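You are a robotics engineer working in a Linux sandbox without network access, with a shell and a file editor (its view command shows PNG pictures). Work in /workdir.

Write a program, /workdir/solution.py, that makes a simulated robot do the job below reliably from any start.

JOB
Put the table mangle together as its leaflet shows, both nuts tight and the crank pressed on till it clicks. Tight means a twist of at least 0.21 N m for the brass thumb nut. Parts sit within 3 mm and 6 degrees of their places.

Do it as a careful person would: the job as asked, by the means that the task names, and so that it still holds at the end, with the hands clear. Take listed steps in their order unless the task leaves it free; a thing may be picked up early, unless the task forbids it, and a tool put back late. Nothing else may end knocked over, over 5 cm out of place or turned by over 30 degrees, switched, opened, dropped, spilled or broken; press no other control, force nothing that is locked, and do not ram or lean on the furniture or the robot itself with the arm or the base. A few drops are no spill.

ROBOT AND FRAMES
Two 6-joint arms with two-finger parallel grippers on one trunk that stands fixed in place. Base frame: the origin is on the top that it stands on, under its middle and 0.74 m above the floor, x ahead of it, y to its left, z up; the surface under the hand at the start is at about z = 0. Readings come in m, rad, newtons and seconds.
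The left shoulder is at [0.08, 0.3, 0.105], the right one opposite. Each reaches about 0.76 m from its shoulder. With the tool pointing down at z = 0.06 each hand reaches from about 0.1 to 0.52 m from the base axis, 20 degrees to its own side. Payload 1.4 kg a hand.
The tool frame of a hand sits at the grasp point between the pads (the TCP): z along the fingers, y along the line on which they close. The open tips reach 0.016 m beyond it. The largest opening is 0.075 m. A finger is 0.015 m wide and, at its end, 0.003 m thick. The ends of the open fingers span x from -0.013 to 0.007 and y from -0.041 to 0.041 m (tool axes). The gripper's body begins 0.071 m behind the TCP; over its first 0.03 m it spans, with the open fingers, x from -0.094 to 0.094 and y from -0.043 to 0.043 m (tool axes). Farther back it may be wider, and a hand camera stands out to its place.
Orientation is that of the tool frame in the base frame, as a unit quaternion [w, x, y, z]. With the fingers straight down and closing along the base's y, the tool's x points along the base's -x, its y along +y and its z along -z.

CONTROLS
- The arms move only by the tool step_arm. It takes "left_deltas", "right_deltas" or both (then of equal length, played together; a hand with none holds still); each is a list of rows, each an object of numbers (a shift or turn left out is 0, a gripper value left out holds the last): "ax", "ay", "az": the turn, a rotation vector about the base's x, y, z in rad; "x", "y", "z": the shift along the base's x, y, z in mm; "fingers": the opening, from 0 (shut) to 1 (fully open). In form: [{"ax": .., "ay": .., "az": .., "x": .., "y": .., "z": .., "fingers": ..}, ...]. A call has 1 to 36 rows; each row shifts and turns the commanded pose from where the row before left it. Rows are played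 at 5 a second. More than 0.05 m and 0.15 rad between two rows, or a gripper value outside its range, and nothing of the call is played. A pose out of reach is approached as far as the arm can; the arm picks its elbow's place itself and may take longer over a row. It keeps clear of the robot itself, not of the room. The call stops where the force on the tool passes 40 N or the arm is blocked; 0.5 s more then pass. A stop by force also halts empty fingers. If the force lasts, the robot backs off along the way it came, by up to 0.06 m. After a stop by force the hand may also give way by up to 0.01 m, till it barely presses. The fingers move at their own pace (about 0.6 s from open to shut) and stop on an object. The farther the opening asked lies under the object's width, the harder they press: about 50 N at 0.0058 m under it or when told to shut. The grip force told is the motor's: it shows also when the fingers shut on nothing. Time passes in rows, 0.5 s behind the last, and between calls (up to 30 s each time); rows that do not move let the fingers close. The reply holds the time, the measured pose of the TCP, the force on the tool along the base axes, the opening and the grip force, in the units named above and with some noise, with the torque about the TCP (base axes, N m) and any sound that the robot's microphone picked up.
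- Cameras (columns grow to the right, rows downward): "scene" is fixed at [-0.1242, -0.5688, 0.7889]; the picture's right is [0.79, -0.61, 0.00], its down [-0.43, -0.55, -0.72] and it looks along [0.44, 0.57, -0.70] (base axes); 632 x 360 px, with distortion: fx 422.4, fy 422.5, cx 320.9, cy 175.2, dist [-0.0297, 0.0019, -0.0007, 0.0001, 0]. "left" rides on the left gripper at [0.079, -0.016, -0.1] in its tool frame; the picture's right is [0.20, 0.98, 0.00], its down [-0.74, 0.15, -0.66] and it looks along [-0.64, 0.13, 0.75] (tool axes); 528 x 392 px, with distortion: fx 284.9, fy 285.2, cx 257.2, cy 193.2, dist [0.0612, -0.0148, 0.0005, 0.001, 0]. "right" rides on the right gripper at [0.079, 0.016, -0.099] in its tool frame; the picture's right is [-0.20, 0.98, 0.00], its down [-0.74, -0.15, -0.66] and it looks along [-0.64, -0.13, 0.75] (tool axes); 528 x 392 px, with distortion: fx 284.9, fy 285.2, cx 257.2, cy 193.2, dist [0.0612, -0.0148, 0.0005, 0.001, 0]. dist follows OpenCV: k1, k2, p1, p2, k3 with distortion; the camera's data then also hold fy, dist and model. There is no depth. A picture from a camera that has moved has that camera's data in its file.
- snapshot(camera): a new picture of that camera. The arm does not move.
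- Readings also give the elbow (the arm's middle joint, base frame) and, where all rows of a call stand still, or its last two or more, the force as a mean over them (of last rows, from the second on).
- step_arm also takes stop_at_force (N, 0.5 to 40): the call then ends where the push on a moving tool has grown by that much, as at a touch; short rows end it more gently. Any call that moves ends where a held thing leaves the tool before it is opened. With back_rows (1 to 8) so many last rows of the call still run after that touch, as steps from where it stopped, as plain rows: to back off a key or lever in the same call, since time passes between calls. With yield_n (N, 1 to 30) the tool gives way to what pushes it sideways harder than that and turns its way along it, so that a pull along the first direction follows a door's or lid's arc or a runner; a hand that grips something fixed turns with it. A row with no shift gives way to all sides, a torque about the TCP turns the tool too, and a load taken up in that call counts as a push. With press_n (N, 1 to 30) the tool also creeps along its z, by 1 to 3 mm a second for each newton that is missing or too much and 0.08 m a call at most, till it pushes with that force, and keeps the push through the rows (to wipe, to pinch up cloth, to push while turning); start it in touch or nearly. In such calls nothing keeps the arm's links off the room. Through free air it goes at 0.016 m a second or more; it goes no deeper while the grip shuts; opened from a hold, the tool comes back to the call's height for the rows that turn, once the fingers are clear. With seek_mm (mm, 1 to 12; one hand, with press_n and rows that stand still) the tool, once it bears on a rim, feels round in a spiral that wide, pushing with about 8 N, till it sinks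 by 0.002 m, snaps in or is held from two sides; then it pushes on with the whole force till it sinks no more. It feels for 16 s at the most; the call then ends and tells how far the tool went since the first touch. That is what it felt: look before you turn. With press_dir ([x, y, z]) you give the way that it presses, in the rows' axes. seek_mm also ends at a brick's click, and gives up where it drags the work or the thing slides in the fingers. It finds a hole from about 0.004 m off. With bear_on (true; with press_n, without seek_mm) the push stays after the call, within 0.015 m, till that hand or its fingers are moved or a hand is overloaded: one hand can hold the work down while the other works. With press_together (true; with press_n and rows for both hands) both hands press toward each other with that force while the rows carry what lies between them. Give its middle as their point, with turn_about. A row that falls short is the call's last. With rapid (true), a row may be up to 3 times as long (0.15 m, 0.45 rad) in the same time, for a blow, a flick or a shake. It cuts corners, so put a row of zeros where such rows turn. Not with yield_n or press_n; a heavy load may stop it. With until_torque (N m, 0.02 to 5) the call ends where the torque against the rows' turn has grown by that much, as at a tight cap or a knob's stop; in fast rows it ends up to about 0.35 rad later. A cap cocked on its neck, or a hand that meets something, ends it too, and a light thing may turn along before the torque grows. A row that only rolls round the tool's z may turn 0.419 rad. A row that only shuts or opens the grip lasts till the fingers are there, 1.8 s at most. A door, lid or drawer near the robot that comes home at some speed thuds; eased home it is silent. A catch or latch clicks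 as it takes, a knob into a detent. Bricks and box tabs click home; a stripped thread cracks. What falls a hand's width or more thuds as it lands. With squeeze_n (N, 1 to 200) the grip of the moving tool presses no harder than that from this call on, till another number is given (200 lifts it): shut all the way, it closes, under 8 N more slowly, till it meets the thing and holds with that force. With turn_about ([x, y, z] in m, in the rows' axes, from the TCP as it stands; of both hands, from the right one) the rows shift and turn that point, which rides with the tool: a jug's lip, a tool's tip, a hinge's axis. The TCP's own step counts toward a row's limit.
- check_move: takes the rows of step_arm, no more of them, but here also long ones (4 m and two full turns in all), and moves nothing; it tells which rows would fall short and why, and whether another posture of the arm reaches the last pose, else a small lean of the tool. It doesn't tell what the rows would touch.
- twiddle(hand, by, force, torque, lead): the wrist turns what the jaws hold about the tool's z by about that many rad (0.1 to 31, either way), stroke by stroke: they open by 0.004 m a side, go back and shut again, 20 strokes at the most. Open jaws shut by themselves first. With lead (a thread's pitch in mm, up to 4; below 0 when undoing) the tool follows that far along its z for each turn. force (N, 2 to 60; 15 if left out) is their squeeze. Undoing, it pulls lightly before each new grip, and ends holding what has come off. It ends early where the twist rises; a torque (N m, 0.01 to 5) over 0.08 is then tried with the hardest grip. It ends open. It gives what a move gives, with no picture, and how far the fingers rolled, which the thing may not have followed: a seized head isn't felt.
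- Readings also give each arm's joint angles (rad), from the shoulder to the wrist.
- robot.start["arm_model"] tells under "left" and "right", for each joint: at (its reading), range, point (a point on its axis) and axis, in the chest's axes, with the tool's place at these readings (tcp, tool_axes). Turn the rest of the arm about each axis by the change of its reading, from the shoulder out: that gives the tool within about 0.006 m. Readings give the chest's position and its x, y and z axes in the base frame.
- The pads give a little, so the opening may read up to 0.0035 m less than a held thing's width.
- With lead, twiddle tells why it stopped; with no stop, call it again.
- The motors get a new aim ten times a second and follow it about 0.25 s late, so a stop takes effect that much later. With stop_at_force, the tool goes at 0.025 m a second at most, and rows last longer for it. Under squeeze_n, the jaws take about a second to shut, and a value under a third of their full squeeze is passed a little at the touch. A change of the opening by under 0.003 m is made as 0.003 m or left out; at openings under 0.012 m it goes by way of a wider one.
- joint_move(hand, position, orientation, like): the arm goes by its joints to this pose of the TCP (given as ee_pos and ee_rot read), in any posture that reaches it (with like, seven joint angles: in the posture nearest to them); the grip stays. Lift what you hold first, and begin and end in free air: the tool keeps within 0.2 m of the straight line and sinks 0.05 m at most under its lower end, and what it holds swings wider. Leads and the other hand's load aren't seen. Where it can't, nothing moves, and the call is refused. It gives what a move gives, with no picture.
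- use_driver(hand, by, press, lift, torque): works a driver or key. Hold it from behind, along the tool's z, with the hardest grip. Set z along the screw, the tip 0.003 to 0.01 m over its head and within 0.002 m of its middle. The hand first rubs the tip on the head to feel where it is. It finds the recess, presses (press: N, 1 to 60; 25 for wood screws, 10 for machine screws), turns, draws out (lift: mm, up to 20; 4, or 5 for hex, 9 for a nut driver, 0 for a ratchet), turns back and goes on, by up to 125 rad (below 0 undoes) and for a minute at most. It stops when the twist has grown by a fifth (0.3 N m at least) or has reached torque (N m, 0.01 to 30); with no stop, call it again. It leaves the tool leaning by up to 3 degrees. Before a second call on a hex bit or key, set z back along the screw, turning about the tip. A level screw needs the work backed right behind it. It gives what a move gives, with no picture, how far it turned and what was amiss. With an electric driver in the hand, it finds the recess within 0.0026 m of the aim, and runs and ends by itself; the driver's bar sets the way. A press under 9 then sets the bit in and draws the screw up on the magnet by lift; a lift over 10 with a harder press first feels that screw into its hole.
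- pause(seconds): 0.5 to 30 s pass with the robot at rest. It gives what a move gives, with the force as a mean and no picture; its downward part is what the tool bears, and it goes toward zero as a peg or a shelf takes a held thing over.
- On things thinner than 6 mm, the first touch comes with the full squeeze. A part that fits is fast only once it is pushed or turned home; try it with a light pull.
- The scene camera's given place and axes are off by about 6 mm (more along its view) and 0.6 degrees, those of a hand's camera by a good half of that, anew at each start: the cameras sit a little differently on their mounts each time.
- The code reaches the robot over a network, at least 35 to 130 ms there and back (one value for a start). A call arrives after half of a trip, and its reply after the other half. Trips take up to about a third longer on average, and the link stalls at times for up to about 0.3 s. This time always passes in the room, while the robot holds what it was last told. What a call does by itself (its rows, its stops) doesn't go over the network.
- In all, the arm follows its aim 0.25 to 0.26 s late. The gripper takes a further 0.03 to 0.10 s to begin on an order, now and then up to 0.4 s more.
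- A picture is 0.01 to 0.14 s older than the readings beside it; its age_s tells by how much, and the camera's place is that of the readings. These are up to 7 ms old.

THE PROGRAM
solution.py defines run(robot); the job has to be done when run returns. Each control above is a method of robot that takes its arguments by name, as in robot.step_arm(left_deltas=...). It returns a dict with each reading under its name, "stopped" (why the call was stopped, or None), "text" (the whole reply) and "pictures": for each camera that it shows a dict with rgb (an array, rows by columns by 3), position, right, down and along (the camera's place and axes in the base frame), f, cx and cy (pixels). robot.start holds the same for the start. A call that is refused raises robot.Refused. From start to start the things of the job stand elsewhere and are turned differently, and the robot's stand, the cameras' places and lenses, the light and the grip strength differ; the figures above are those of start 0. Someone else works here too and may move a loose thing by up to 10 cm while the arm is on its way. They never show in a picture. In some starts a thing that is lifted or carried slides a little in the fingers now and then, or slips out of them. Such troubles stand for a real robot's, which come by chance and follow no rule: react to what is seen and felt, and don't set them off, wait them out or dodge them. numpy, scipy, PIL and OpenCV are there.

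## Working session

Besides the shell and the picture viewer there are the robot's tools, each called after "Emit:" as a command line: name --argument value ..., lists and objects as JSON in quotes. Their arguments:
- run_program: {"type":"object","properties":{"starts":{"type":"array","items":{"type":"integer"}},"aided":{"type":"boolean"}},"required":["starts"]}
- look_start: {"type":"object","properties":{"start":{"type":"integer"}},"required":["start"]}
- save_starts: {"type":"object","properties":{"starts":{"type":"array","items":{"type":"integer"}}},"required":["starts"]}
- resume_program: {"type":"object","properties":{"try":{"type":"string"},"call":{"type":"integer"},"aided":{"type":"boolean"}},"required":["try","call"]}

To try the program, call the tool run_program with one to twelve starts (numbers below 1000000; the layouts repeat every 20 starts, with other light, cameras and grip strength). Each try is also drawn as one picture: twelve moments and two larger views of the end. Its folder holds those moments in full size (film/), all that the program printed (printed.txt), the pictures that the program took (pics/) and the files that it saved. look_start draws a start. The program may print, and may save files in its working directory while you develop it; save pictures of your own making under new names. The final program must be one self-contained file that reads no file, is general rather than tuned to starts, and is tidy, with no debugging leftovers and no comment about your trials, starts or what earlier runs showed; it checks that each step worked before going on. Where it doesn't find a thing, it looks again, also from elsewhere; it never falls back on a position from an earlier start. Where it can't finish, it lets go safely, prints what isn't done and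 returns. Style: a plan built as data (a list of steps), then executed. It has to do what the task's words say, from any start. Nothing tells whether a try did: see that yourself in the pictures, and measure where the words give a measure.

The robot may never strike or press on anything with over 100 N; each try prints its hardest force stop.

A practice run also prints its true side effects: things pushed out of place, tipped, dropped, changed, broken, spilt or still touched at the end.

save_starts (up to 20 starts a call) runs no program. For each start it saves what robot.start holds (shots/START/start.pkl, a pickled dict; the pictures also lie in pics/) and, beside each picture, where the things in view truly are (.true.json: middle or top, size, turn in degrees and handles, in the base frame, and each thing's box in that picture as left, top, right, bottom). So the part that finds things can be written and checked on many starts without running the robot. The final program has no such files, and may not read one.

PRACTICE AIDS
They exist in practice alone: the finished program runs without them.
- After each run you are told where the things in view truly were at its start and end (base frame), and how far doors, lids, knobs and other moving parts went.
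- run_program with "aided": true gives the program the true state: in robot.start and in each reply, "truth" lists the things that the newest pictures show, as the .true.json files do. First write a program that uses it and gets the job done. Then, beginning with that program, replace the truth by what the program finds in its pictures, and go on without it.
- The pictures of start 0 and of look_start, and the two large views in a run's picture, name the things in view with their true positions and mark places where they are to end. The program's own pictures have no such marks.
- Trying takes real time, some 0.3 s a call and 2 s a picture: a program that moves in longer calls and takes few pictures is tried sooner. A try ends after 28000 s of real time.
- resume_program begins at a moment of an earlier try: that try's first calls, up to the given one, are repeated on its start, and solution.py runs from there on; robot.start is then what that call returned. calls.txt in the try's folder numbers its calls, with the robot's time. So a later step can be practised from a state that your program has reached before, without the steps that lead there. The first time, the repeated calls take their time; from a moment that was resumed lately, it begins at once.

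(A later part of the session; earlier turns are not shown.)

```bash
cd /workdir; cat dev/harness.py dev/x1.py dev/mk.sh dev/lg.sh dev/sf.py dev/fake.py dev/sub.py dev/truth.py dev/lib.py; python3 dev/lay.py
```

```text
# ---- development harness ----
import pickle,os,time,json,glob,traceback,types
np.set_printoptions(precision=2,suppress=True,linewidth=170)
LOG=open('log.txt','w')
def log(*a): print(*a,file=LOG,flush=True)
exec(open('/workdir/dev/truth.py').read())
class Counted:
    def __init__(s,robot,n=0): s.robot,s.n,s.start,s.Refused,s.clock,s.last=robot,n,robot.start,robot.Refused,0,None
    def __getattr__(s,name):
        def f(**kw):
            r=getattr(s.robot,name)(**kw);s.n+=1;s.clock=r.get('clock',s.clock);s.last=r
            extra=[l for l in r['text'].split('\n') if not l.startswith(('left_','right_','clock','chest','taken','left joints','right joints'))]
            if extra and name!='check_move': log('   #%d t%.0f'%(s.n,s.clock),'SAYS',extra)
            return r
        return f
def short(T): v=as_motion(T);return '%s %s'%(np.round(v[:3],1),np.round(v[3:]/DEG,1))
class Dev:
    def note(s,tag,arm,tool):
        a=arm.placed();log('  #%d t%.0f'%(s.robot.n,s.robot.clock),tag,arm.name,'off',np.round(a[:3,3]-tool[:3,3],1),np.round(Rotation.from_matrix(a[:3,:3]@tool[:3,:3].T).as_rotvec()/DEG,1),'F',arm.force,'gap %.1f W %.2f'%(arm.gap,arm.weight))
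    def save_rel(s,tag,part): log('  REL',tag,part.name,short(relative(s.frame,part)))
    def play(s,arm,path,*a,**k):
        super().play(arm,path,*a,**k);q=np.atleast_2d(path)[-1];T=link_poses(arm.parent.local,q)[-1]
        log('      play #%d'%s.robot.n,arm.name[0],len(np.atleast_2d(path)),'off',np.round(arm.placed()[:3,3]-T[:3,3],1),'dq',(arm.joints-q)/DEG,'push',arm.push.astype(int),'c',arm.bias/DEG,'w',arm.band/DEG,'F',arm.force,'W %.2f'%arm.weight)
        with open('stiff.txt','a') as f: print(arm.name,*solve_joints(arm_base(arm.name),arm.aim),*arm.motors(s.robot.last),*arm.force,*arm.torque,file=f)
    def snapshot(s,arm):
        shot=super().snapshot(arm);shot.n=s.robot.n;shot.pic=s.robot.last['pictures'][arm.name];return shot
    def noted(s,arm,shot,body,before,fit):
        if fit.count:
            log('    #%d'%shot.n,arm.name[0],body.name,'sup %.2f n %d'%(fit.support,fit.count),'fit',short(motion(fit.values)),'d %.0f'%np.linalg.norm(before[:3,3]))
            os.makedirs('fits',exist_ok=True)
            sid=lambda so:([k for k,v in globals().items() if v is so]+[float(2*so.pieces[0].corners[0,1]+1.6) if isinstance(so.pieces[0],Hull) else 0])[0]
            pickle.dump(dict(solid=sid(body.solid),before=before,pose=before@motion(fit.values),others=[(sid(so),T) for so,T in s.in_sight(arm,body)],sup=fit.support,camera=arm.camera.placed(),hand=arm.name),open('fits/%d_%s.pkl'%(shot.n,body.name.split()[-1]),'wb'))
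            if not os.path.exists('fits/%d.pic'%shot.n): pickle.dump(shot.pic,open('fits/%d.pic'%shot.n,'wb'))
    def report(s):
        for t in s.things: log('   thing',t.name,short(relative(s.frame,t)) if getattr(t,'seat',None) else short(t.placed()))
        for a in s.arms.values(): log('   arm',a.name,a.error[:6]/DEG,short(inverse(arm_base(a.name))@a.parent.local),'mount',short(inverse(camera_mount(a.name))@a.camera.local))
    def save(s,tag):
        names={id(v):k for k,v in globals().items() if isinstance(v,(Solid,Kind,type)) and (not isinstance(v,type) or v.__module__==Arm.__module__ or v in(Seat,Grasp,Hold))}
        class P(pickle.Pickler):
            def persistent_id(p,o): return 'robot' if o is s.robot else names.get(id(o))
        with open('ck_%s.pkl'%tag,'wb') as f: P(f).dump((s.robot.n,s.__dict__))
        log('CHECKPOINT',tag,'call',s.robot.n,'t %.0f'%s.robot.clock)
    def restore(s,path):
        class U(pickle.Unpickler):
            def persistent_load(u,k): return s.robot if k=='robot' else globals()[k]
        n,d=U(open(path,'rb')).load();s.__dict__.update(d);s.robot.n=n
    def from_truth(s,start):
        F,parts=layout(start);x0,y0=F[:2,3]
        s.zones=[Hull([(x0+x,y0+y,z) for x,z in((85,0),(175,300),(400,0),(400,300)) for y in(200,750)],'')]
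        s.frame=s.belief.add(Body('frame',FRAME,F),sigmas((1,1,.05),(.02,.02,.7)));s.things=[s.frame]
        for k,T in parts: s.things.append(s.belief.add(Part(k,T),sigmas((2,2,1),(.3,.3,2))))
        a,b=[t.local for t in s.things[1:] if t.kind.axis[1]];R=a.copy();R[:3,3]=(a[:3,3]+b[:3,3])/2*(1,1,0)
        s.rest=s.belief.add(Body('rest',REST,R),sigmas((3,3,.2),(.1,.1,1)));s.things.append(s.rest)
def start_number(): return int(os.getcwd().split('start')[-1].split('_')[0])
class J(Dev,Fitter): pass
STEPS=[('bR',BEARINGS,bearing_seat(-1)),('bL',BEARINGS,bearing_seat(1)),('wood',WOOD_ROLLERS,roller_seat(WOOD_Z)),('rub',RUBBER_ROLLERS,roller_seat(RUBBER_Z)),('pR',BLOCKS,block_seat(-1)),('pL',BLOCKS,block_seat(1)),
 ('sR',SPRINGS,spring_seat(-1)),('sL',SPRINGS,spring_seat(1)),('beam',BEAMS,BEAM_SEAT)]
def run(robot):
    j=J(Counted(robot))
    try:
        j.from_truth(start_number())
        for a in j.arms.values(): j.play(a,joint_path(a,a.joints,[a.joints+[0,-.25,0,-.3,0,0]]));j.park(a);j.calibrate_camera(a)
        for a in j.arms.values(): j.calibrate_arm(a);j.park(a)
        j.report();j.save('cal')
        for name,kind,seat in STEPS[:8]:
            log('STEP',name);part=[t for t in j.things if getattr(t,'kind',None) is kind and t.seat is None][0]
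            hold=j.bring(part,seat);j.insert(hold.arm,seat,hold);j.save_rel(name,part);j.save(name)
    except Exception: log(traceback.format_exc());print('FAILED')
    j.report()
#!/bin/bash
# mk.sh experiment.py : build solution.py from the modules + harness + experiment
cd /workdir; cat src/[0-8]*.py dev/harness.py "$@" > solution.py; python3 -m py_compile solution.py
#!/bin/bash
# lg.sh run_start [tail lines] : the log without plays
grep -v -e "^      play" -e "^   thing" -e '^  File' -e '^    [~^]' -e '^Traceback' /workdir/runs/$1/log.txt | tail -${2:-40} | cut -c1-${3:-150}
# sf.py run cols scale half n_name ... : show fits, cropped round the body
exec(open('/workdir/dev/lib.py').read())
def sol(k): return globals()[k] if isinstance(k,str) else fingers_solid(round(k,1))
def load(run,key):
    d=pickle.load(open(f'{run}/fits/{key}.pkl','rb'));shot=Shot(pickle.load(open(f'{run}/fits/{key.split("_")[0]}.pic','rb')))
    return d,shot,sol(d['solid']),[(sol(k),T) for k,T in d['others']]
if __name__=='__main__':
  run=glob.glob('/workdir/runs/'+sys.argv[1]+'*')[0];cols,sc,half=int(sys.argv[2]),float(sys.argv[3]),int(sys.argv[4]);ims=[]
  for key in sys.argv[5:]:
    plain=key.endswith('-');key=key.rstrip('-')
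    key=key if '_' in key else [f.split('/')[-1][:-4] for f in sorted(glob.glob(f'{run}/fits/{key}_*.pkl'),key=lambda f:'frame' in f)][0]
    d,shot,so,others=load(run,key);e=visible_edges(shot,so,d['pose'],others,3000)
    c=np.clip(shot.size-shot.project(apply(d['pose'],so.corners.mean(0))),half,shot.size-half) if half else None
    im=draw(shot,[] if plain else [e],sc,None if c is None else (*(c-half),*(c+half)))
    cv2.putText(im,'%s %.2f'%(key,d['sup']),(3,14),0,.5,(255,255,255));ims.append(im)
  tile(ims,cols)
exec(open('/workdir/dev/lib.py').read());import os;os.chdir('/tmp');exec(open('/workdir/dev/harness.py').read());os.chdir('/workdir')
class FakeRobot:
    Refused=RuntimeError;n=0;clock=0
    def __init__(s,start): s.start=pickle.load(open(f'/workdir/shots/{start%20}/start.pkl','rb'))
class Off(Dev,Fitter):
    def travel(s,arm,joints,*a,**k): arm.link=joints-arm.offsets
def offline(start):
    j=Off(FakeRobot(start));j.from_truth(start)
    for a in j.arms.values(): a.link=PARKED[a.name].copy()
    return j
def sub(f,a,b,n=1):
    f='/workdir/'+f;s=open(f).read();assert a in s,(f,a);open(f,'w').write(s.replace(a,b,n))
def between(f,a,b,new):
    f='/workdir/'+f;s=open(f).read();i=s.index(a);j=s.index(b,i+1) if b else len(s);open(f,'w').write(s[:i]+new+s[j:])
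NAMES={'bronze bearing':BEARINGS,'pressure block':BLOCKS,'coil spring':SPRINGS,'brass thumb nut':NUTS,'wooden roller':WOOD_ROLLERS,'rubber roller':RUBBER_ROLLERS,'top beam':BEAMS,'feed board':BOARDS,'mangle crank':CRANKS}
def true_pose(t):
    x,y,z=np.array(t['centre'])*1e3;a=t['yaw']*DEG;n=t['name'];z0=t['foot_top_z'][0]*1e3
    if n=='wooden roller': return shift(x,y,z)@turn(Z,a)
    if n=='rubber roller': return shift(x,y,z)@turn(Z,a)@shift(0,11,0)
    if n=='mangle crank': return shift(x,y,z)@turn(Z,a+DEG)@shift(-31,38,0)
    if n=='feed board': return shift(x,y,z0)@turn(Z,a-90*DEG)
    return shift(x,y,z0)@turn(Z,a+90*DEG)
def layout(s):
    T={}
    for f in glob.glob(f'/workdir/shots/{s%20}/pics/*.true.json'):
        for t in json.load(open(f))['things']: T[t['name'],tuple(t['centre'])]=t
    T=list(T.values())
    return true_pose([t for t in T if t['name']=='mangle frame'][0]),[(NAMES[t['name']],true_pose(t)) for t in T if t['name'] in NAMES]
import sys,pickle,time,json,glob
for _f in sorted(glob.glob('/workdir/src/[0-9]*.py')): exec(compile(open(_f).read(),_f,'exec'))
np.set_printoptions(precision=2,suppress=True,linewidth=170)
def canvas(shot,sc=1,gamma=.75): return cv2.resize((255*np.clip(shot.rgb[::-1,::-1,::-1]/255,0,1)**gamma).astype(np.uint8),None,fx=sc,fy=sc,interpolation=cv2.INTER_CUBIC)
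def draw(shot,items,sc=2,crop=None,gamma=.75):
    im=canvas(shot,sc,gamma)
    for e in items:
        if not len(e.points): continue
        pl,pk=edge_profiles(shot,e,5);t,w=pick_peaks(pl,pk,np.zeros(len(pl)),1.5)
        for u,tt,ww in zip(shot.size-1-e.pixels,t,w):
            c=(255,0,255) if ww>.3 and abs(tt)<.8 else ((0,255,255) if ww>.3 else (255,255,0))
            q=np.round((u+.5)*sc-.5).astype(int);im[max(q[1],0):q[1]+1+(sc>1.6),max(q[0],0):q[0]+1+(sc>1.6)]=c
    if crop is not None: im=im[int(crop[1]*sc):int(crop[3]*sc),int(crop[0]*sc):int(crop[2]*sc)]
    return im
def tile(ims,cols,out='/workdir/v/a.png'):
    ims=list(ims);h=max(i.shape[0] for i in ims); w=max(i.shape[1] for i in ims)
    ims=[cv2.copyMakeBorder(i,0,h-i.shape[0],0,w-i.shape[1],0) for i in ims]
    while len(ims)%cols: ims.append(np.zeros_like(ims[0]))
    cv2.imwrite(out,np.vstack([np.hstack(ims[i:i+cols]) for i in range(0,len(ims),cols)]))
def cov(*s): return np.diag(np.square(s))
--- 0
nut 400,-283,12 y-82.0; nut 410,-354,12 y-82.0; BR 223,-271,16 y109.0; BR 236,-321,16 y-101.0; fb 323,235,15 y-2.0; fb 326,315,15 y-2.0; crank 473,-309,15 y7.0 t90; FRAME 441,12,91 y-87.0; pb 295,-297,23 y-82.0; pb 305,-368,23 y-82.0; rub 289,-29,32 y7.0 t90; stray 364,-324,6 y-82.0; beam 330,407,20 y-2.0; wood 212,-27,32 y7.0 t90
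--- 1
nut 412,-426,12 y-90.0; nut 412,-354,12 y-90.0; BR 223,-489,12 y-123.0; BR 248,-354,16 y-90.0; fb 357,202,15 y-3.0; fb 362,282,15 y-3.0; ltray 362,292,6 y-93.0; crank 480,-390,15 y-1.0 t90; FRAME 453,-21,91 y-90.0; pb 306,-426,23 y-90.0; pb 306,-354,23 y-90.0; rub 295,-57,32 y14.0 t90; beam 367,373,20 y-3.0; wood 219,-65,32 y14.0 t90
--- 2
nut 420,-334,12 y-94.0; nut 425,-262,12 y-94.0; BR 238,-443,12 y8.0; BR 256,-323,16 y-94.0; fb 317,310,15 y5.0; fb 325,230,15 y5.0; crank 490,-302,15 y-5.0 t90; FRAME 434,7,91 y-91.0; pb 314,-327,23 y-94.0; pb 319,-255,23 y-94.0; rub 291,-20,32 y6.0 t90; stray 381,-295,6 y-94.0; beam 309,401,20 y5.0; wood 214,-17,32 y6.0 t90
--- 3
nut 371,-88,12 y-89.0; BR 64,-136,12 y-105.0; BR 185,-204,12 y97.0; fb 276,480,15 y-4.0; fb 281,560,15 y-4.0; FRAME 402,251,91 y-95.0; pb 264,-17,23 y-89.0; pb 265,-89,23 y-89.0; roller rest 225,232,18 y-92.0; rub 262,220,32 y-2.0 t90; stray 329,-53,6 y-89.0; beam 287,652,20 y-4.0; wood 186,233,32 y-2.0 t90; yellow t-shirt 333,-301,32 yNone
--- 4
nut 377,-356,12 y-89.0; nut 379,-428,12 y-89.0; BR 65,-453,12 y176.0; BR 202,-370,16 y-142.0; fb 276,221,15 y-1.0; fb 277,301,15 y-1.0; ltray 277,311,6 y-91.0; crank 446,-390,15 y0.0 t90; FRAME 390,-33,91 y-93.0; pb 271,-358,23 y-89.0; pb 273,-430,23 y-89.0; rub 241,-118,32 y6.0 t90; beam 278,393,20 y-1.0; wood 164,-115,32 y6.0 t90
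--- 5
nut 430,-282,12 y-91.0; nut 431,-210,12 y-91.0; BR 161,-303,12 y120.0; BR 265,-242,16 y8.0; fb 315,337,15 y-3.0; fb 319,417,15 y-3.0; crank 499,-246,15 y-2.0 t90; FRAME 446,106,91 y-89.0; pb 324,-281,23 y-91.0; pb 325,-209,23 y-91.0; rub 308,38,32 y0.0 t90; stray 389,-245,6 y-91.0; beam 323,509,20 y-3.0; wood 232,49,32 y0.0 t90
--- 6
nut 412,-276,12 y-90.0; nut 412,-204,12 y-90.0; BR 154,-276,12 y77.0; BR 251,-297,16 y-119.0; fb 356,354,15 y-1.0; fb 357,434,15 y-1.0; crank 480,-240,15 y-1.0 t90; FRAME 454,116,91 y-96.0; pb 306,-276,23 y-90.0; pb 306,-204,23 y-90.0; rub 288,106,32 y0.0 t90; stray 370,-240,6 y-90.0; beam 358,526,20 y-1.0; wood 212,117,32 y0.0 t90
--- 7
nut 424,-93,12 y-87.0; nut 427,-165,12 y-87.0; BR 123,-177,12 y146.0; BR 145,-227,12 y-163.0; fb 368,567,15 y1.0; fb 369,487,15 y1.0; crank 494,-126,15 y2.0 t90; FRAME 444,204,91 y-85.0; pb 318,-98,23 y-87.0; pb 321,-170,23 y-87.0; rub 303,192,32 y-1.0 t90; beam 366,659,20 y1.0; wood 228,205,32 y-1.0 t90; yellow t-shirt 383,-351,32 yNone
--- 8
nut 355,-279,12 y-92.0; nut 358,-207,12 y-92.0; BR 204,-293,16 y142.0; BR 204,-167,16 y-72.0; fb 285,369,15 y-4.0; fb 291,449,15 y-4.0; crank 424,-245,15 y-3.0 t90; FRAME 391,123,91 y-87.0; pb 249,-275,23 y-92.0; pb 252,-203,23 y-92.0; rub 254,49,32 y1.0 t90; stray 315,-241,6 y-92.0; beam 297,540,20 y-4.0; wood 178,58,32 y1.0 t90
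--- 9
nut 392,-306,12 y-86.0; nut 396,-378,12 y-86.0; BR 127,-430,12 y-131.0; BR 225,-352,16 y129.0; fb 301,352,15 y5.0; fb 309,272,15 y5.0; crank 462,-337,15 y3.0 t90; FRAME 452,24,91 y-87.0; pb 286,-313,23 y-86.0; pb 291,-385,23 y-86.0; rub 288,11,32 y13.0 t90; stray 352,-345,6 y-86.0; beam 293,444,20 y5.0; wood 211,5,32 y13.0 t90
--- 10
nut 412,-376,12 y-90.0; nut 412,-304,12 y-90.0; BR 258,-288,16 y41.0; fb 370,250,15 y0.0; fb 413,317,15 y-2.0; ltray 370,340,6 y-90.0; crank 480,-340,15 y-1.0 t90; FRAME 445,26,91 y-88.0; pb 306,-376,23 y-90.0; pb 306,-304,23 y-90.0; rub 285,-44,32 y-7.0 t90; stray 370,-340,6 y-90.0; beam 370,422,20 y0.0; wood 211,-24,32 y-7.0 t90
--- 11
nut 409,-266,12 y-93.0; nut 412,-194,12 y-93.0; BR 156,-339,12 y-38.0; BR 246,-160,16 y85.0; fb 315,424,15 y11.0; fb 329,345,15 y11.0; crank 479,-233,15 y-4.0 t90; FRAME 445,110,91 y-87.0; pb 303,-262,23 y-93.0; pb 306,-190,23 y-93.0; rub 295,42,32 y1.0 t90; stray 369,-229,6 y-93.0; beam 298,514,20 y11.0; wood 219,52,32 y1.0 t90
--- 12
nut 423,-280,12 y-88.0; nut 426,-352,12 y-88.0; BR 262,-356,16 y-136.0; fb 313,245,15 y-2.0; fb 316,325,15 y-2.0; ltray 317,335,6 y-92.0; crank 493,-313,15 y1.0 t90; FRAME 450,30,91 y-91.0; pb 317,-284,23 y-88.0; pb 320,-356,23 y-88.0; rub 304,-2,32 y3.0 t90; stray 383,-318,6 y-88.0; beam 320,417,20 y-2.0; wood 228,5,32 y3.0 t90
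--- 13
nut 391,-408,12 y-90.0; nut 391,-336,12 y-90.0; BR 120,-473,12 y-102.0; BR 235,-357,16 y83.0; fb 319,218,15 y-6.0; fb 327,297,15 y-6.0; ltray 328,307,6 y-96.0; crank 459,-372,15 y-1.0 t90; FRAME 450,-48,91 y-97.0; pb 285,-408,23 y-90.0; pb 285,-336,23 y-90.0; rub 296,-90,32 y5.0 t90; beam 336,389,20 y-6.0; wood 219,-86,32 y5.0 t90
--- 14
nut 422,-262,12 y-91.0; nut 423,-190,12 y-91.0; BR 154,-305,12 y151.0; BR 258,-258,16 y-91.0; fb 333,447,15 y3.0; fb 337,367,15 y3.0; crank 491,-227,15 y-2.0 t90; FRAME 433,121,91 y-89.0; pb 316,-259,23 y-91.0; pb 318,-187,23 y-91.0; rub 300,58,32 y0.0 t90; stray 381,-225,6 y-91.0; beam 329,539,20 y3.0; wood 224,70,32 y0.0 t90
--- 15
nut 435,-171,12 y-78.0; nut 450,-241,12 y-78.0; BR 148,-294,12 y-33.0; BR 207,-362,12 y-97.0; fb 350,348,15 y-1.0; fb 352,428,15 y-1.0; crank 509,-191,15 y11.0 t90; FRAME 450,120,91 y-97.0; pb 331,-193,23 y-78.0; pb 347,-264,23 y-78.0; rub 286,74,32 y-3.0 t90; stray 402,-215,6 y-78.0; beam 353,520,20 y-1.0; wood 211,90,32 y-3.0 t90
--- 16
nut 400,-234,12 y-82.0; nut 410,-305,12 y-82.0; BR 235,-294,16 y108.0; BR 254,-359,16 y-172.0; fb 343,388,15 y7.0; fb 353,309,15 y7.0; crank 473,-260,15 y7.0 t90; FRAME 453,54,91 y-82.0; pb 295,-248,23 y-82.0; pb 305,-320,23 y-82.0; rub 306,38,32 y0.0 t90; stray 364,-276,6 y-82.0; beam 331,479,20 y7.0; wood 230,50,32 y0.0 t90
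--- 17
nut 405,-369,12 y-97.0; nut 413,-297,12 y-97.0; BR 129,-425,12 y-10.0; BR 260,-297,16 y-173.0; fb 363,249,15 y-1.0; fb 364,329,15 y-1.0; crank 477,-341,15 y-8.0 t90; FRAME 453,-23,91 y-95.0; pb 299,-356,23 y-97.0; pb 308,-285,23 y-97.0; rub 291,6,32 y-1.0 t90; stray 367,-328,6 y-97.0; beam 366,421,20 y-1.0; wood 215,19,32 y-1.0 t90
--- 18
nut 368,-434,12 y-90.0; nut 368,-362,12 y-90.0; BR 102,-426,12 y-4.0; BR 204,-362,16 y-90.0; fb 276,314,15 y-4.0; fb 294,233,15 y0.0; ltray 295,323,6 y-90.0; crank 436,-397,15 y-1.0 t90; FRAME 392,-15,91 y-87.0; pb 262,-434,23 y-90.0; pb 262,-362,23 y-90.0; rub 241,-39,32 y-2.0 t90; beam 295,405,20 y0.0; wood 166,-25,32 y-2.0 t90
--- 19
nut 399,-364,12 y-97.0; nut 408,-293,12 y-97.0; BR 154,-452,12 y-11.0; BR 254,-461,12 y5.0; fb 331,264,15 y7.0; fb 359,335,15 y4.0; ltray 359,345,6 y-86.0; crank 471,-337,15 y-8.0 t90; FRAME 452,24,91 y-96.0; pb 294,-351,23 y-97.0; pb 303,-279,23 y-97.0; rub 304,1,32 y2.0 t90; beam 352,426,20 y4.0; wood 227,10,32 y2.0 t90
```

```bash
cd /workdir; dev/mk.sh dev/x1.py; echo ok
```

```text
ok
```

Emit:
run_program --starts '[0,2,9]'

```text
start 0: the program ran to its end; ended at 199 s after 111 calls; force stops 0; side effects: none; picture: runs/014_start0/film.png
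truly, at the start (base frame, m): mangle frame middle [0.441, 0.012, 0.091], turned -87.0 degrees; bronze bearing middle [0.236, -0.321, 0.016], turned -101.0 degrees; pressure block middle [0.295, -0.297, 0.023], turned -82.0 degrees; coil spring middle [0.349, -0.29, 0.017], turned -82.0 degrees; bronze bearing middle [0.223, -0.271, 0.016], turned 109.0 degrees; pressure block middle [0.305, -0.368, 0.023], turned -82.0 degrees; coil spring middle [0.358, -0.361, 0.017], turned -82.0 degrees; wooden roller middle [0.212, -0.027, 0.032], turned 7.0 degrees; rubber roller middle [0.289, -0.029, 0.032], turned 7.0 degrees; feed board middle [0.326, 0.315, 0.015], turned -2.0 degrees; feed board middle [0.323, 0.235, 0.015], turned -2.0 degrees; top beam middle [0.33, 0.407, 0.02], turned -2.0 degrees; brass thumb nut middle [0.4, -0.283, 0.012], turned -82.0 degrees; brass thumb nut middle [0.41, -0.354, 0.012], turned -82.0 degrees; mangle crank middle [0.473, -0.309, 0.015], turned 7.0 degrees; small parts tray middle [0.364, -0.324, 0.006], turned -82.0 degrees
truly, at the end (base frame, m): mangle frame middle [0.441, 0.012, 0.091], turned -87.0 degrees; bronze bearing middle [0.448, -0.112, 0.046], turned 93.0 degrees; pressure block middle [0.295, -0.297, 0.023], turned -82.0 degrees; coil spring middle [0.349, -0.29, 0.017], turned -82.0 degrees; bronze bearing middle [0.419, 0.06, 0.022], turned -64.0 degrees; pressure block middle [0.305, -0.368, 0.023], turned -82.0 degrees; coil spring middle [0.358, -0.361, 0.017], turned -82.0 degrees; wooden roller middle [0.212, -0.027, 0.032], turned 7.0 degrees; rubber roller middle [0.289, -0.029, 0.032], turned 7.0 degrees; feed board middle [0.326, 0.315, 0.015], turned -2.0 degrees; feed board middle [0.323, 0.235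, 0.015], turned -2.0 degrees; top beam middle [0.33, 0.407, 0.02], turned -2.0 degrees; brass thumb nut middle [0.4, -0.283, 0.012], turned -82.0 degrees; brass thumb nut middle [0.41, -0.354, 0.012], turned -82.0 degrees; mangle crank middle [0.473, -0.309, 0.015], turned 7.0 degrees; roller rest middle [0.251, -0.023, 0.018], turned -83.0 degrees
FAILED

start 2: the program ran to its end; ended at 487 s after 309 calls; force stops 0; side effects: none; picture: runs/014_start2/film.png
truly, at the start (base frame, m): mangle frame middle [0.434, 0.007, 0.091], turned -91.0 degrees; bronze bearing middle [0.238, -0.443, 0.012], turned 8.0 degrees; pressure block middle [0.319, -0.255, 0.023], turned -94.0 degrees; coil spring middle [0.373, -0.259, 0.017], turned -94.0 degrees; bronze bearing middle [0.256, -0.323, 0.016], turned -94.0 degrees; pressure block middle [0.314, -0.327, 0.023], turned -94.0 degrees; coil spring middle [0.368, -0.33, 0.017], turned -94.0 degrees; wooden roller middle [0.214, -0.017, 0.032], turned 6.0 degrees; rubber roller middle [0.291, -0.02, 0.032], turned 6.0 degrees; feed board middle [0.317, 0.31, 0.015], turned 5.0 degrees; feed board middle [0.325, 0.23, 0.015], turned 5.0 degrees; top beam middle [0.309, 0.401, 0.02], turned 5.0 degrees; brass thumb nut middle [0.425, -0.262, 0.012], turned -94.0 degrees; brass thumb nut middle [0.42, -0.334, 0.012], turned -94.0 degrees; mangle crank middle [0.49, -0.302, 0.015], turned -5.0 degrees; small parts tray middle [0.381, -0.295, 0.006], turned -94.0 degrees
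truly, at the end (base frame, m): mangle frame middle [0.434, 0.007, 0.091], turned -91.0 degrees; bronze bearing middle [0.432, -0.117, 0.046], turned 89.0 degrees; pressure block middle [0.431, -0.116, 0.121], turned -91.0 degrees; coil spring middle [0.317, -0.268, 0.017], turned -96.0 degrees; pressure block middle [0.435, 0.131, 0.12], turned 89.0 degrees; coil spring middle [0.368, -0.33, 0.017], turned -94.0 degrees; wooden roller middle [0.433, 0.009, 0.058], turned -1.0 degrees; rubber roller middle [0.434, -0.004, 0.102], turned -1.0 degrees; feed board middle [0.317, 0.31, 0.015], turned 5.0 degrees; feed board middle [0.325, 0.23, 0.015], turned 5.0 degrees; top beam middle [0.309, 0.401, 0.02], turned 5.0 degrees; brass thumb nut middle [0.425, -0.262, 0.012], turned -94.0 degrees; brass thumb nut middle [0.42, -0.334, 0.012], turned -94.0 degrees; mangle crank middle [0.49, -0.302, 0.015], turned -5.0 degrees; small parts tray middle [0.381, -0.295, 0.006], turned -94.0 degrees; roller rest middle [0.252, -0.013, 0.018], turned -84.0 degrees
FAILED

start 9: the program ran to its end; ended at 133 s after 76 calls; force stops 0; side effects: none; picture: runs/014_start9/film.png
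truly, at the start (base frame, m): mangle frame middle [0.452, 0.024, 0.091], turned -87.0 degrees; bronze bearing middle [0.225, -0.352, 0.016], turned 129.0 degrees; pressure block middle [0.286, -0.313, 0.023], turned -86.0 degrees; coil spring middle [0.34, -0.309, 0.017], turned -86.0 degrees; bronze bearing middle [0.127, -0.43, 0.012], turned -131.0 degrees; pressure block middle [0.291, -0.385, 0.023], turned -86.0 degrees; coil spring middle [0.344, -0.381, 0.017], turned -86.0 degrees; wooden roller middle [0.211, 0.005, 0.032], turned 13.0 degrees; rubber roller middle [0.288, 0.011, 0.032], turned 13.0 degrees; feed board middle [0.301, 0.352, 0.015], turned 5.0 degrees; feed board middle [0.309, 0.272, 0.015], turned 5.0 degrees; top beam middle [0.293, 0.444, 0.02], turned 5.0 degrees; brass thumb nut middle [0.392, -0.306, 0.012], turned -86.0 degrees; brass thumb nut middle [0.396, -0.378, 0.012], turned -86.0 degrees; mangle crank middle [0.462, -0.337, 0.015], turned 3.0 degrees; small parts tray middle [0.352, -0.345, 0.006], turned -86.0 degrees
truly, at the end (base frame, m): mangle frame middle [0.452, 0.024, 0.091], turned -87.0 degrees; bronze bearing middle [0.459, -0.1, 0.046], turned 92.0 degrees; pressure block middle [0.286, -0.313, 0.023], turned -86.0 degrees; coil spring middle [0.34, -0.309, 0.017], turned -86.0 degrees; bronze bearing middle [0.127, -0.43, 0.012], turned -131.0 degrees; pressure block middle [0.291, -0.385, 0.023], turned -86.0 degrees; coil spring middle [0.344, -0.381, 0.017], turned -86.0 degrees; wooden roller middle [0.211, 0.005, 0.032], turned 13.0 degrees; rubber roller middle [0.288, 0.011, 0.032], turned 13.0 degrees; feed board middle [0.301, 0.352, 0.015], turned 5.0 degrees; feed board middle [0.309, 0.272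, 0.015], turned 5.0 degrees; top beam middle [0.293, 0.444, 0.02], turned 5.0 degrees; brass thumb nut middle [0.392, -0.306, 0.012], turned -86.0 degrees; brass thumb nut middle [0.396, -0.378, 0.012], turned -86.0 degrees; mangle crank middle [0.462, -0.337, 0.015], turned 3.0 degrees; roller rest middle [0.249, 0.013, 0.018], turned -77.0 degrees
FAILED
```

```bash
cd /workdir; for s in 0 9; do echo == $s; dev/lg.sh 014_start$s 32; done; echo == 2; dev/lg.sh 014_start2 40
```

```text
== 0
    #87 r frame sup 0.60 n 291 fit [ 0.4  0.2 -0.5] [0.  0.1 0.1] d 246
    #87 r bearing sup 0.55 n 66 fit [ 0.4 -0.2  0.1] [ 0.  -0.5 -0.1] d 136
    #88 l frame sup 0.58 n 530 fit [-0.2 -0.1  0. ] [-0.1 -0.1  0.1] d 209
    #88 l bearing sup 0.60 n 78 fit [-1.5  8.6 -2. ] [-0.8  0.9  0.4] d 214
  #89 t162 above right off [ 0.3 -0.3 -0. ] [ 0.  -0.  -0.1] F [0.8 0.2 0. ] gap 14.8 W 0.60
  #90 t164 work right off [-0.5 -0.4  1.1] [ 0. -0. -0.] F [0.7 0.  0.6] gap 14.8 W 0.60
  #91 t165 work right off [-0.4 -0.6  1.5] [-0.1 -0.1 -0.1] F [0.6 0.4 0.6] gap 14.8 W 0.60
    #92 r frame sup 0.57 n 324 fit [ 0.3 -0.2 -0.3] [0. 0. 0.] d 237
    #92 r bearing sup 0.55 n 21 fit [-0.  -0.  -0.1] [ 0.4  1.  -0.2] d 136
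    #93 l frame sup 0.58 n 495 fit [-0.2  0.1 -0.1] [-0.1 -0.   0.1] d 208
    #93 l bearing sup 0.49 n 55 fit [-1.6  8.4 -2.6] [-0.5  0.4  1.3] d 217
    #96 r frame sup 0.63 n 221 fit [ 0.3 -0.3 -0.1] [-0.1 -0.  -0.1] d 271
    #97 l frame sup 0.60 n 538 fit [-0.1  0.1  0.1] [-0.1 -0.1  0. ] d 208
    #97 l bearing sup 0.81 n 29 fit [-0.1  0.8  0.5] [ 0.2 -0.1  0.4] d 257
  REL bR bearing [  -0. -124.   35.] [   0.    -0.1 -179.8]
CHECKPOINT bR call 97 t 168
STEP bL
    #101 r bearing sup 0.57 n 169 fit [ 0.6  0.6 -3.4] [-0.3 -0.2 -0.5] d 184
    #103 r bearing sup 0.61 n 169 fit [-0.5 -0.2 -1.9] [-0.  -0.8  0.3] d 167
    #105 r bearing sup 0.58 n 169 fit [-1.   0.2 -0.8] [-0.1 -0.8  0.1] d 150
    #109 r bearing sup 0.65 n 98 fit [-0.5  0.7 -1.6] [-0.2 -1.1 -0.5] d 148
   #111 t199 SAYS ['heard: thud', 'stopped in row 12 (right hand): the held thing left the tool; the commanded pose is now the measured one']
    hold=j.bring(part,seat);j.insert(hold.arm,seat,hold);j.save_rel(name,part);j.save(name)
    self.put_down(pick.arm, place)
    self.travel(arm, arm.solve(tool(LIFT)))
    self.play(arm, joint_path(arm, arm.joints, route, 1.0 if load is None else 0.6), fingers)
    super().play(arm,path,*a,**k);q=np.atleast_2d(path)[-1];T=link_poses(arm.parent.local,q)[-1]
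    raise Trouble(stopped)
<run_path>.Trouble: stopped in row 12 (right hand): the held thing left the tool; the commanded pose is now the measured one

   arm left [ 0.32  0.24  0.74  0.03  0.24 -5.39] [2.4 2.8 4.8] [0.3 0.  0.1] mount [-3.8  2.7 -0.1] [ 0.  -0.1 -0. ]
   arm right [ 0.01  0.96  0.08  0.88 -0.22  0.98] [ 5.2 -1.6  1.3] [-0.2 -0.9  0. ] mount [ 2.2 -0.4  4.7] [-0.6 -0.   0. ]
== 9
    #55 r frame sup 0.65 n 250 fit [ 1.  -0.2 -0.7] [-0.2 -0.2 -0.2] d 285
    #55 r bearing sup 0.65 n 113 fit [-2.  -0.4 -0.8] [-0.6  1.   0.2] d 142
    #57 r frame sup 0.60 n 327 fit [0.7 0.2 0.1] [-0.  -0.2 -0.1] d 265
    #57 r bearing sup 0.67 n 90 fit [-1.4  0.8 -0.7] [ 0.2  0.1 -3.6] d 143
    #60 r frame sup 0.56 n 345 fit [ 0.3 -0.1  0.1] [ 0.  -0.2 -0.1] d 263
    #60 r bearing sup 0.67 n 88 fit [-1.3  0.5 -0.8] [-0.4 -0.6 -3.2] d 143
    #61 l frame sup 0.74 n 477 fit [ 0.7 -0.5  0.6] [-0.1 -0.1  0. ] d 256
    #61 l bearing sup 0.36 n 134 fit [ 0.1 -8.5  2.8] [ 0.8  0.8 -0.5] d 275
    #63 r frame sup 0.55 n 357 fit [ 0.1  0.1 -0.2] [ 0.  -0.1 -0.1] d 257
    #63 r bearing sup 0.55 n 67 fit [-0.7 -0.2 -0.6] [-0.3 -0.7  0. ] d 140
    #64 l frame sup 0.73 n 462 fit [ 0.3 -0.   0.1] [-0. -0.  0.] d 255
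    #64 l bearing sup 0.46 n 84 fit [-0.7 -1.3  0.4] [ 0.3 -0.4 -0.9] d 276
  #68 t127 above right off [ 0.5 -0.7 -0.6] [-0.1  0.   0. ] F [ 1.1  1.6 -0.4] gap 14.8 W 0.66
  #69 t128 work right off [-0.2 -0.1  1.6] [0.  0.  0.1] F [1.6 0.4 0.6] gap 14.8 W 0.66
  #70 t129 work right off [-0.2 -0.2 -0.6] [-0.  0.  0.] F [2.7 1.6 0.7] gap 14.8 W 0.66
    #71 r frame sup 0.62 n 356 fit [ 0.1  1.1 -0. ] [ 0.  -0.1  0. ] d 247
    #71 r bearing sup 0.43 n 21 fit [-0.5  0.1 -0.4] [ 0.1 -0.   0. ] d 140
    #72 l frame sup 0.71 n 438 fit [0.2 0.3 0.5] [-0.  -0.1  0. ] d 255
    #72 l bearing sup 0.49 n 49 fit [-1.  -2.5  0.8] [-0.3 -0.8 -0.5] d 280
    #75 r frame sup 0.64 n 312 fit [-0.2 -0.4 -0.7] [-0.1  0.  -0. ] d 285
    #76 l frame sup 0.74 n 482 fit [ 0.2 -0.1 -0. ] [-0.  0.  0.] d 254
    #76 l bearing sup 0.86 n 25 fit [0.4 1.7 0. ] [-0.7  0.2 -0.2] d 315
  REL bR bearing [   0.  -124.    35.1] [ -0.   -0.5 179.9]
CHECKPOINT bR call 76 t 133
STEP bL
    hold=j.bring(part,seat);j.insert(hold.arm,seat,hold);j.save_rel(name,part);j.save(name)
    legs = self.plan_moves(part, seat)
    raise Trouble(f"no way to bring the {part.name} to its place")
<run_path>.Trouble: no way to bring the bearing to its place

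   arm left [ 0.69  0.27  0.56 -0.29  2.77 -0.37] [0.8 4.3 2.2] [ 0.4 -0.4  0.3] mount [ 0.8 -1.8 -4.1] [-0.1 -0.2 -0.3]
   arm right [-0.23 -0.03 -0.2  -3.3  -0.1   0.12] [-14.6   0.9   2.4] [-0.2 -0.1 -0.1] mount [ 0.4 -0.2  1.1] [ 0.1 -0.1 -0.2]
== 2
    #280 l pressure block sup 0.57 n 172 fit [-0.8 -0.2  1. ] [1.  0.3 1.4] d 165
    #282 l frame sup 0.39 n 165 fit [-0.3 -0.4 -0.3] [-0. -0. -0.] d 302
    #282 l pressure block sup 0.51 n 158 fit [ 1.7 -0.3 -1.2] [-0.   0.4  0.1] d 152
    #286 l frame sup 0.38 n 144 fit [-0.3 -0.2 -0.2] [-0.  0. -0.] d 318
    #286 l pressure block sup 0.60 n 116 fit [-2.8 -0.3 -1.6] [-0.1  0.8  2. ] d 148
    #288 l frame sup 0.57 n 198 fit [-0.5  0.6 -0.6] [0.1 0.1 0. ] d 302
    #288 l pressure block sup 0.73 n 117 fit [-0.9 -0.9 -1. ] [-0.  -0.5  2.6] d 149
    #290 l frame sup 0.54 n 191 fit [-0.4  0.2  0.4] [ 0.1  0.1 -0. ] d 279
    #290 l pressure block sup 0.75 n 81 fit [-0.4  0.1 -0.4] [0.1 0.3 0.3] d 149
    #293 l frame sup 0.56 n 175 fit [-0.5 -0.4  0. ] [ 0.1 -0.  -0. ] d 279
    #293 l pressure block sup 0.76 n 88 fit [-0.1  0.  -0.1] [-0.2  0.1  0.1] d 149
    #294 r frame sup 0.68 n 284 fit [-0.5  0.7  0.4] [ 0.1 -0.   0.1] d 249
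    #294 r pressure block sup 0.67 n 91 fit [1.4 7.  2.8] [ 0.2  0.5 -0.2] d 274
    #296 l frame sup 0.51 n 192 fit [-0.4  0.1 -0.1] [ 0.1  0.  -0. ] d 272
    #296 l pressure block sup 0.73 n 72 fit [-2.2 -0.1 -1.7] [ 0.1 -0.3  0.1] d 147
    #297 r frame sup 0.67 n 267 fit [-0.   0.1 -0. ] [0. 0. 0.] d 249
    #297 r pressure block sup 0.51 n 91 fit [-1.   8.   1.1] [-0.6 -1.5  1.1] d 275
  #298 t470 above left off [-0.4  0.3 -0.3] [0.2 0.2 0.2] F [ 5.8 -1.9  1.5] gap 14.4 W 0.20
  #299 t471 work left off [-0.4  0.1  0.1] [-0.  -0.1 -0. ] F [ 2.  -1.   2.2] gap 14.4 W 0.20
  #300 t472 work left off [-0.2 -0.   0.1] [-0.  -0.1 -0.1] F [ 2.1 -0.8  1.1] gap 14.4 W 0.20
    #301 l frame sup 0.52 n 197 fit [-0.6 -0.   0.1] [ 0.   0.  -0.1] d 259
    #301 l pressure block sup 0.68 n 38 fit [-0.4 -0.2 -0.4] [0.  0.1 0.5] d 148
    #302 r frame sup 0.60 n 225 fit [-0.2  0.1  0.2] [ 0.  0. -0.] d 248
    #302 r pressure block sup 0.73 n 42 fit [ 0.4 -2.3 -0.7] [ 0.1  1.  -0.1] d 280
    #305 l frame sup 0.65 n 198 fit [-0.1  0.2 -0.2] [-0.   0.1  0. ] d 301
    #305 l pressure block sup 0.77 n 42 fit [ 0.1 -0.4 -1.1] [-0.8 -0.1 -0.6] d 192
    #306 r frame sup 0.65 n 260 fit [ 0.1  0.2 -0. ] [-0. -0.  0.] d 248
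    #306 r pressure block sup 0.74 n 100 fit [-0.1 -4.  -0.7] [-0.9  2.1 -0.8] d 285
  REL pL pressure block [ -0.1 124.3 101.5] [ -1.6  -1.2 179.5]
CHECKPOINT pL call 306 t 476
STEP sR
    #309 r frame sup 0.64 n 137 fit [-0.9 -1.2 -1. ] [-0.1  0.1 -0.1] d 349
    #309 r spring sup 0.00 n 126 fit [0.  0.  0.1] [-0.  0.  0.] d 172
    hold=j.bring(part,seat);j.insert(hold.arm,seat,hold);j.save_rel(name,part);j.save(name)
    self.pick(part, pick)
    raise Trouble(f"the {part.name} is not where it was")
<run_path>.Trouble: the spring is not where it was

   arm left [-0.37  0.71  0.22  2.44 -0.44  2.61] [11.8  2.6 -1. ] [ 0.4 -0.8 -0.1] mount [ 0.6  1.2 -0.9] [-0.1 -0.2 -0.2]
   arm right [0.06 0.56 0.   1.18 0.66 2.66] [ 5.8 -0.2  0.6] [-0.1 -0.6  0. ] mount [ 1.3 -1.8 -1.3] [-0.   0.1  0.2]
```

View /workdir/runs/014_start2/film.png

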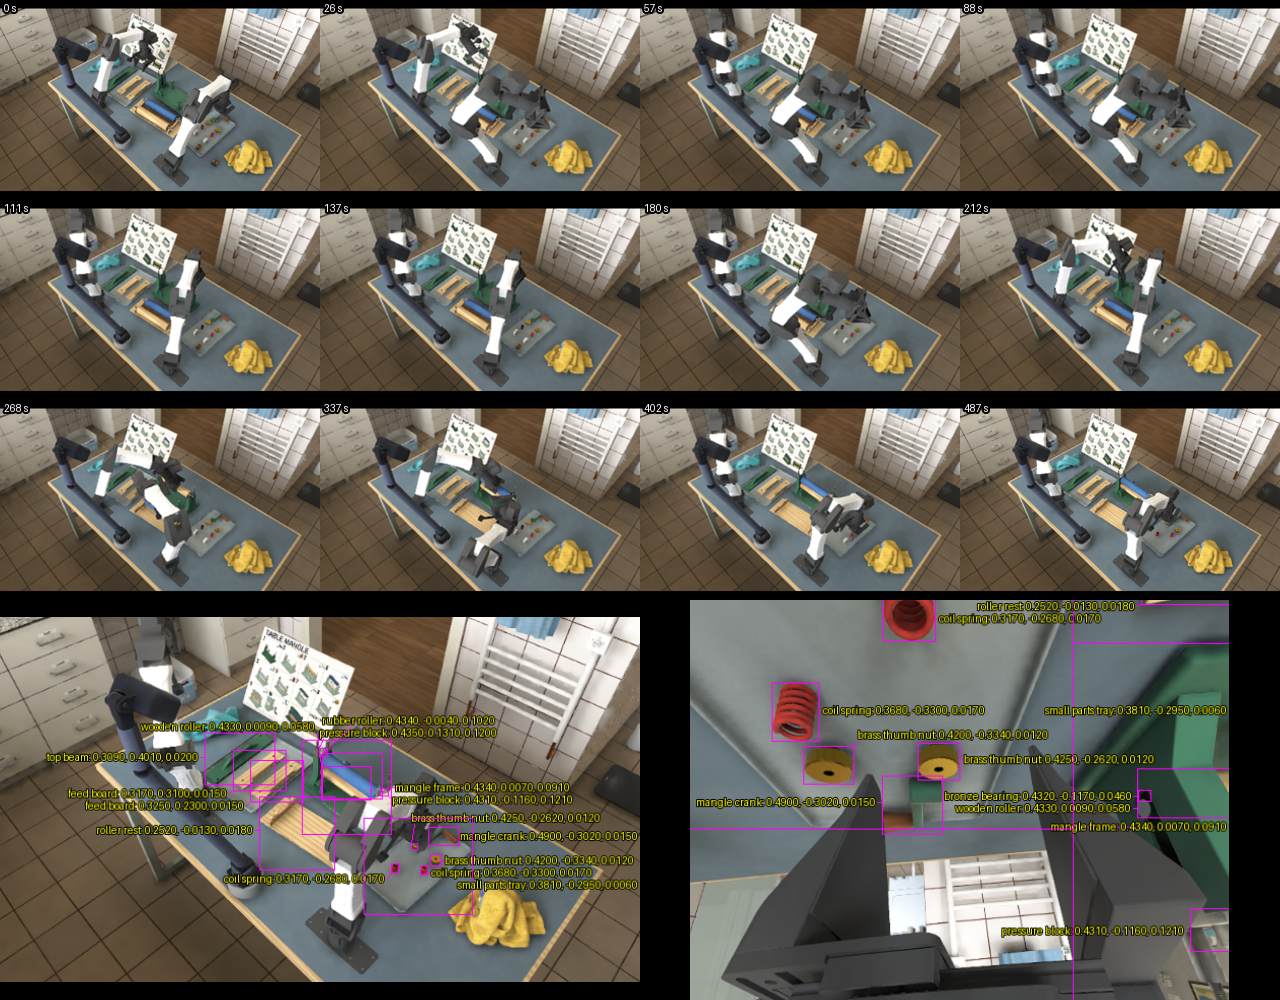

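```bash
cd /workdir
ls runs/014_start2 runs/014_start2/film | head -40; cat dev/m.py; python3 - <<'E'
import cv2,numpy as np
ims=[cv2.imread(f'/workdir/shots/{s}/pics/000_scene.png') for s in (1,3,7,10,15,19)]
cv2.imwrite('/workdir/v/a.png',np.vstack([np.hstack(ims[i:i+2]) for i in (0,2,4)]))
E
```

```text
runs/014_start2:
calls.txt
ck_bL.pkl
ck_bR.pkl
ck_cal.pkl
ck_pL.pkl
ck_pR.pkl
ck_rub.pkl
ck_wood.pkl
film
film.png
fits
log.txt
pics
printed.txt
solution.py
stiff.txt

runs/014_start2/film:
00_0s.png
01_26s.png
02_57s.png
03_88s.png
04_111s.png
05_137s.png
06_180s.png
07_212s.png
08_268s.png
09_337s.png
10_402s.png
11_487s.png
#!/usr/bin/env python3
# montage: m.py out cols scale rot180 files...
import sys,cv2,numpy as np,os
out,cols,sc,rot=sys.argv[1],int(sys.argv[2]),float(sys.argv[3]),int(sys.argv[4])
ims=[]
for f in sys.argv[5:]:
    crop=None
    if ':' in f: f,c=f.split(':'); crop=[int(v) for v in c.split(',')]
    im=cv2.imread(f)
    if crop: im=im[crop[1]:crop[3],crop[0]:crop[2]]
    if rot: im=im[::-1,::-1]
    im=cv2.resize(im,None,fx=sc,fy=sc,interpolation=cv2.INTER_CUBIC if sc>1 else cv2.INTER_AREA)
    cv2.putText(im,os.path.basename(f)[:-4],(3,14),0,.45,(0,255,255),1); ims.append(im)
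h=max(i.shape[0] for i in ims); w=max(i.shape[1] for i in ims)
ims=[cv2.copyMakeBorder(i,0,h-i.shape[0],0,w-i.shape[1],0) for i in ims]
while len(ims)%cols: ims.append(np.zeros_like(ims[0]))
cv2.imwrite(out,np.vstack([np.hstack(ims[i:i+cols]) for i in range(0,len(ims),cols)]))
```

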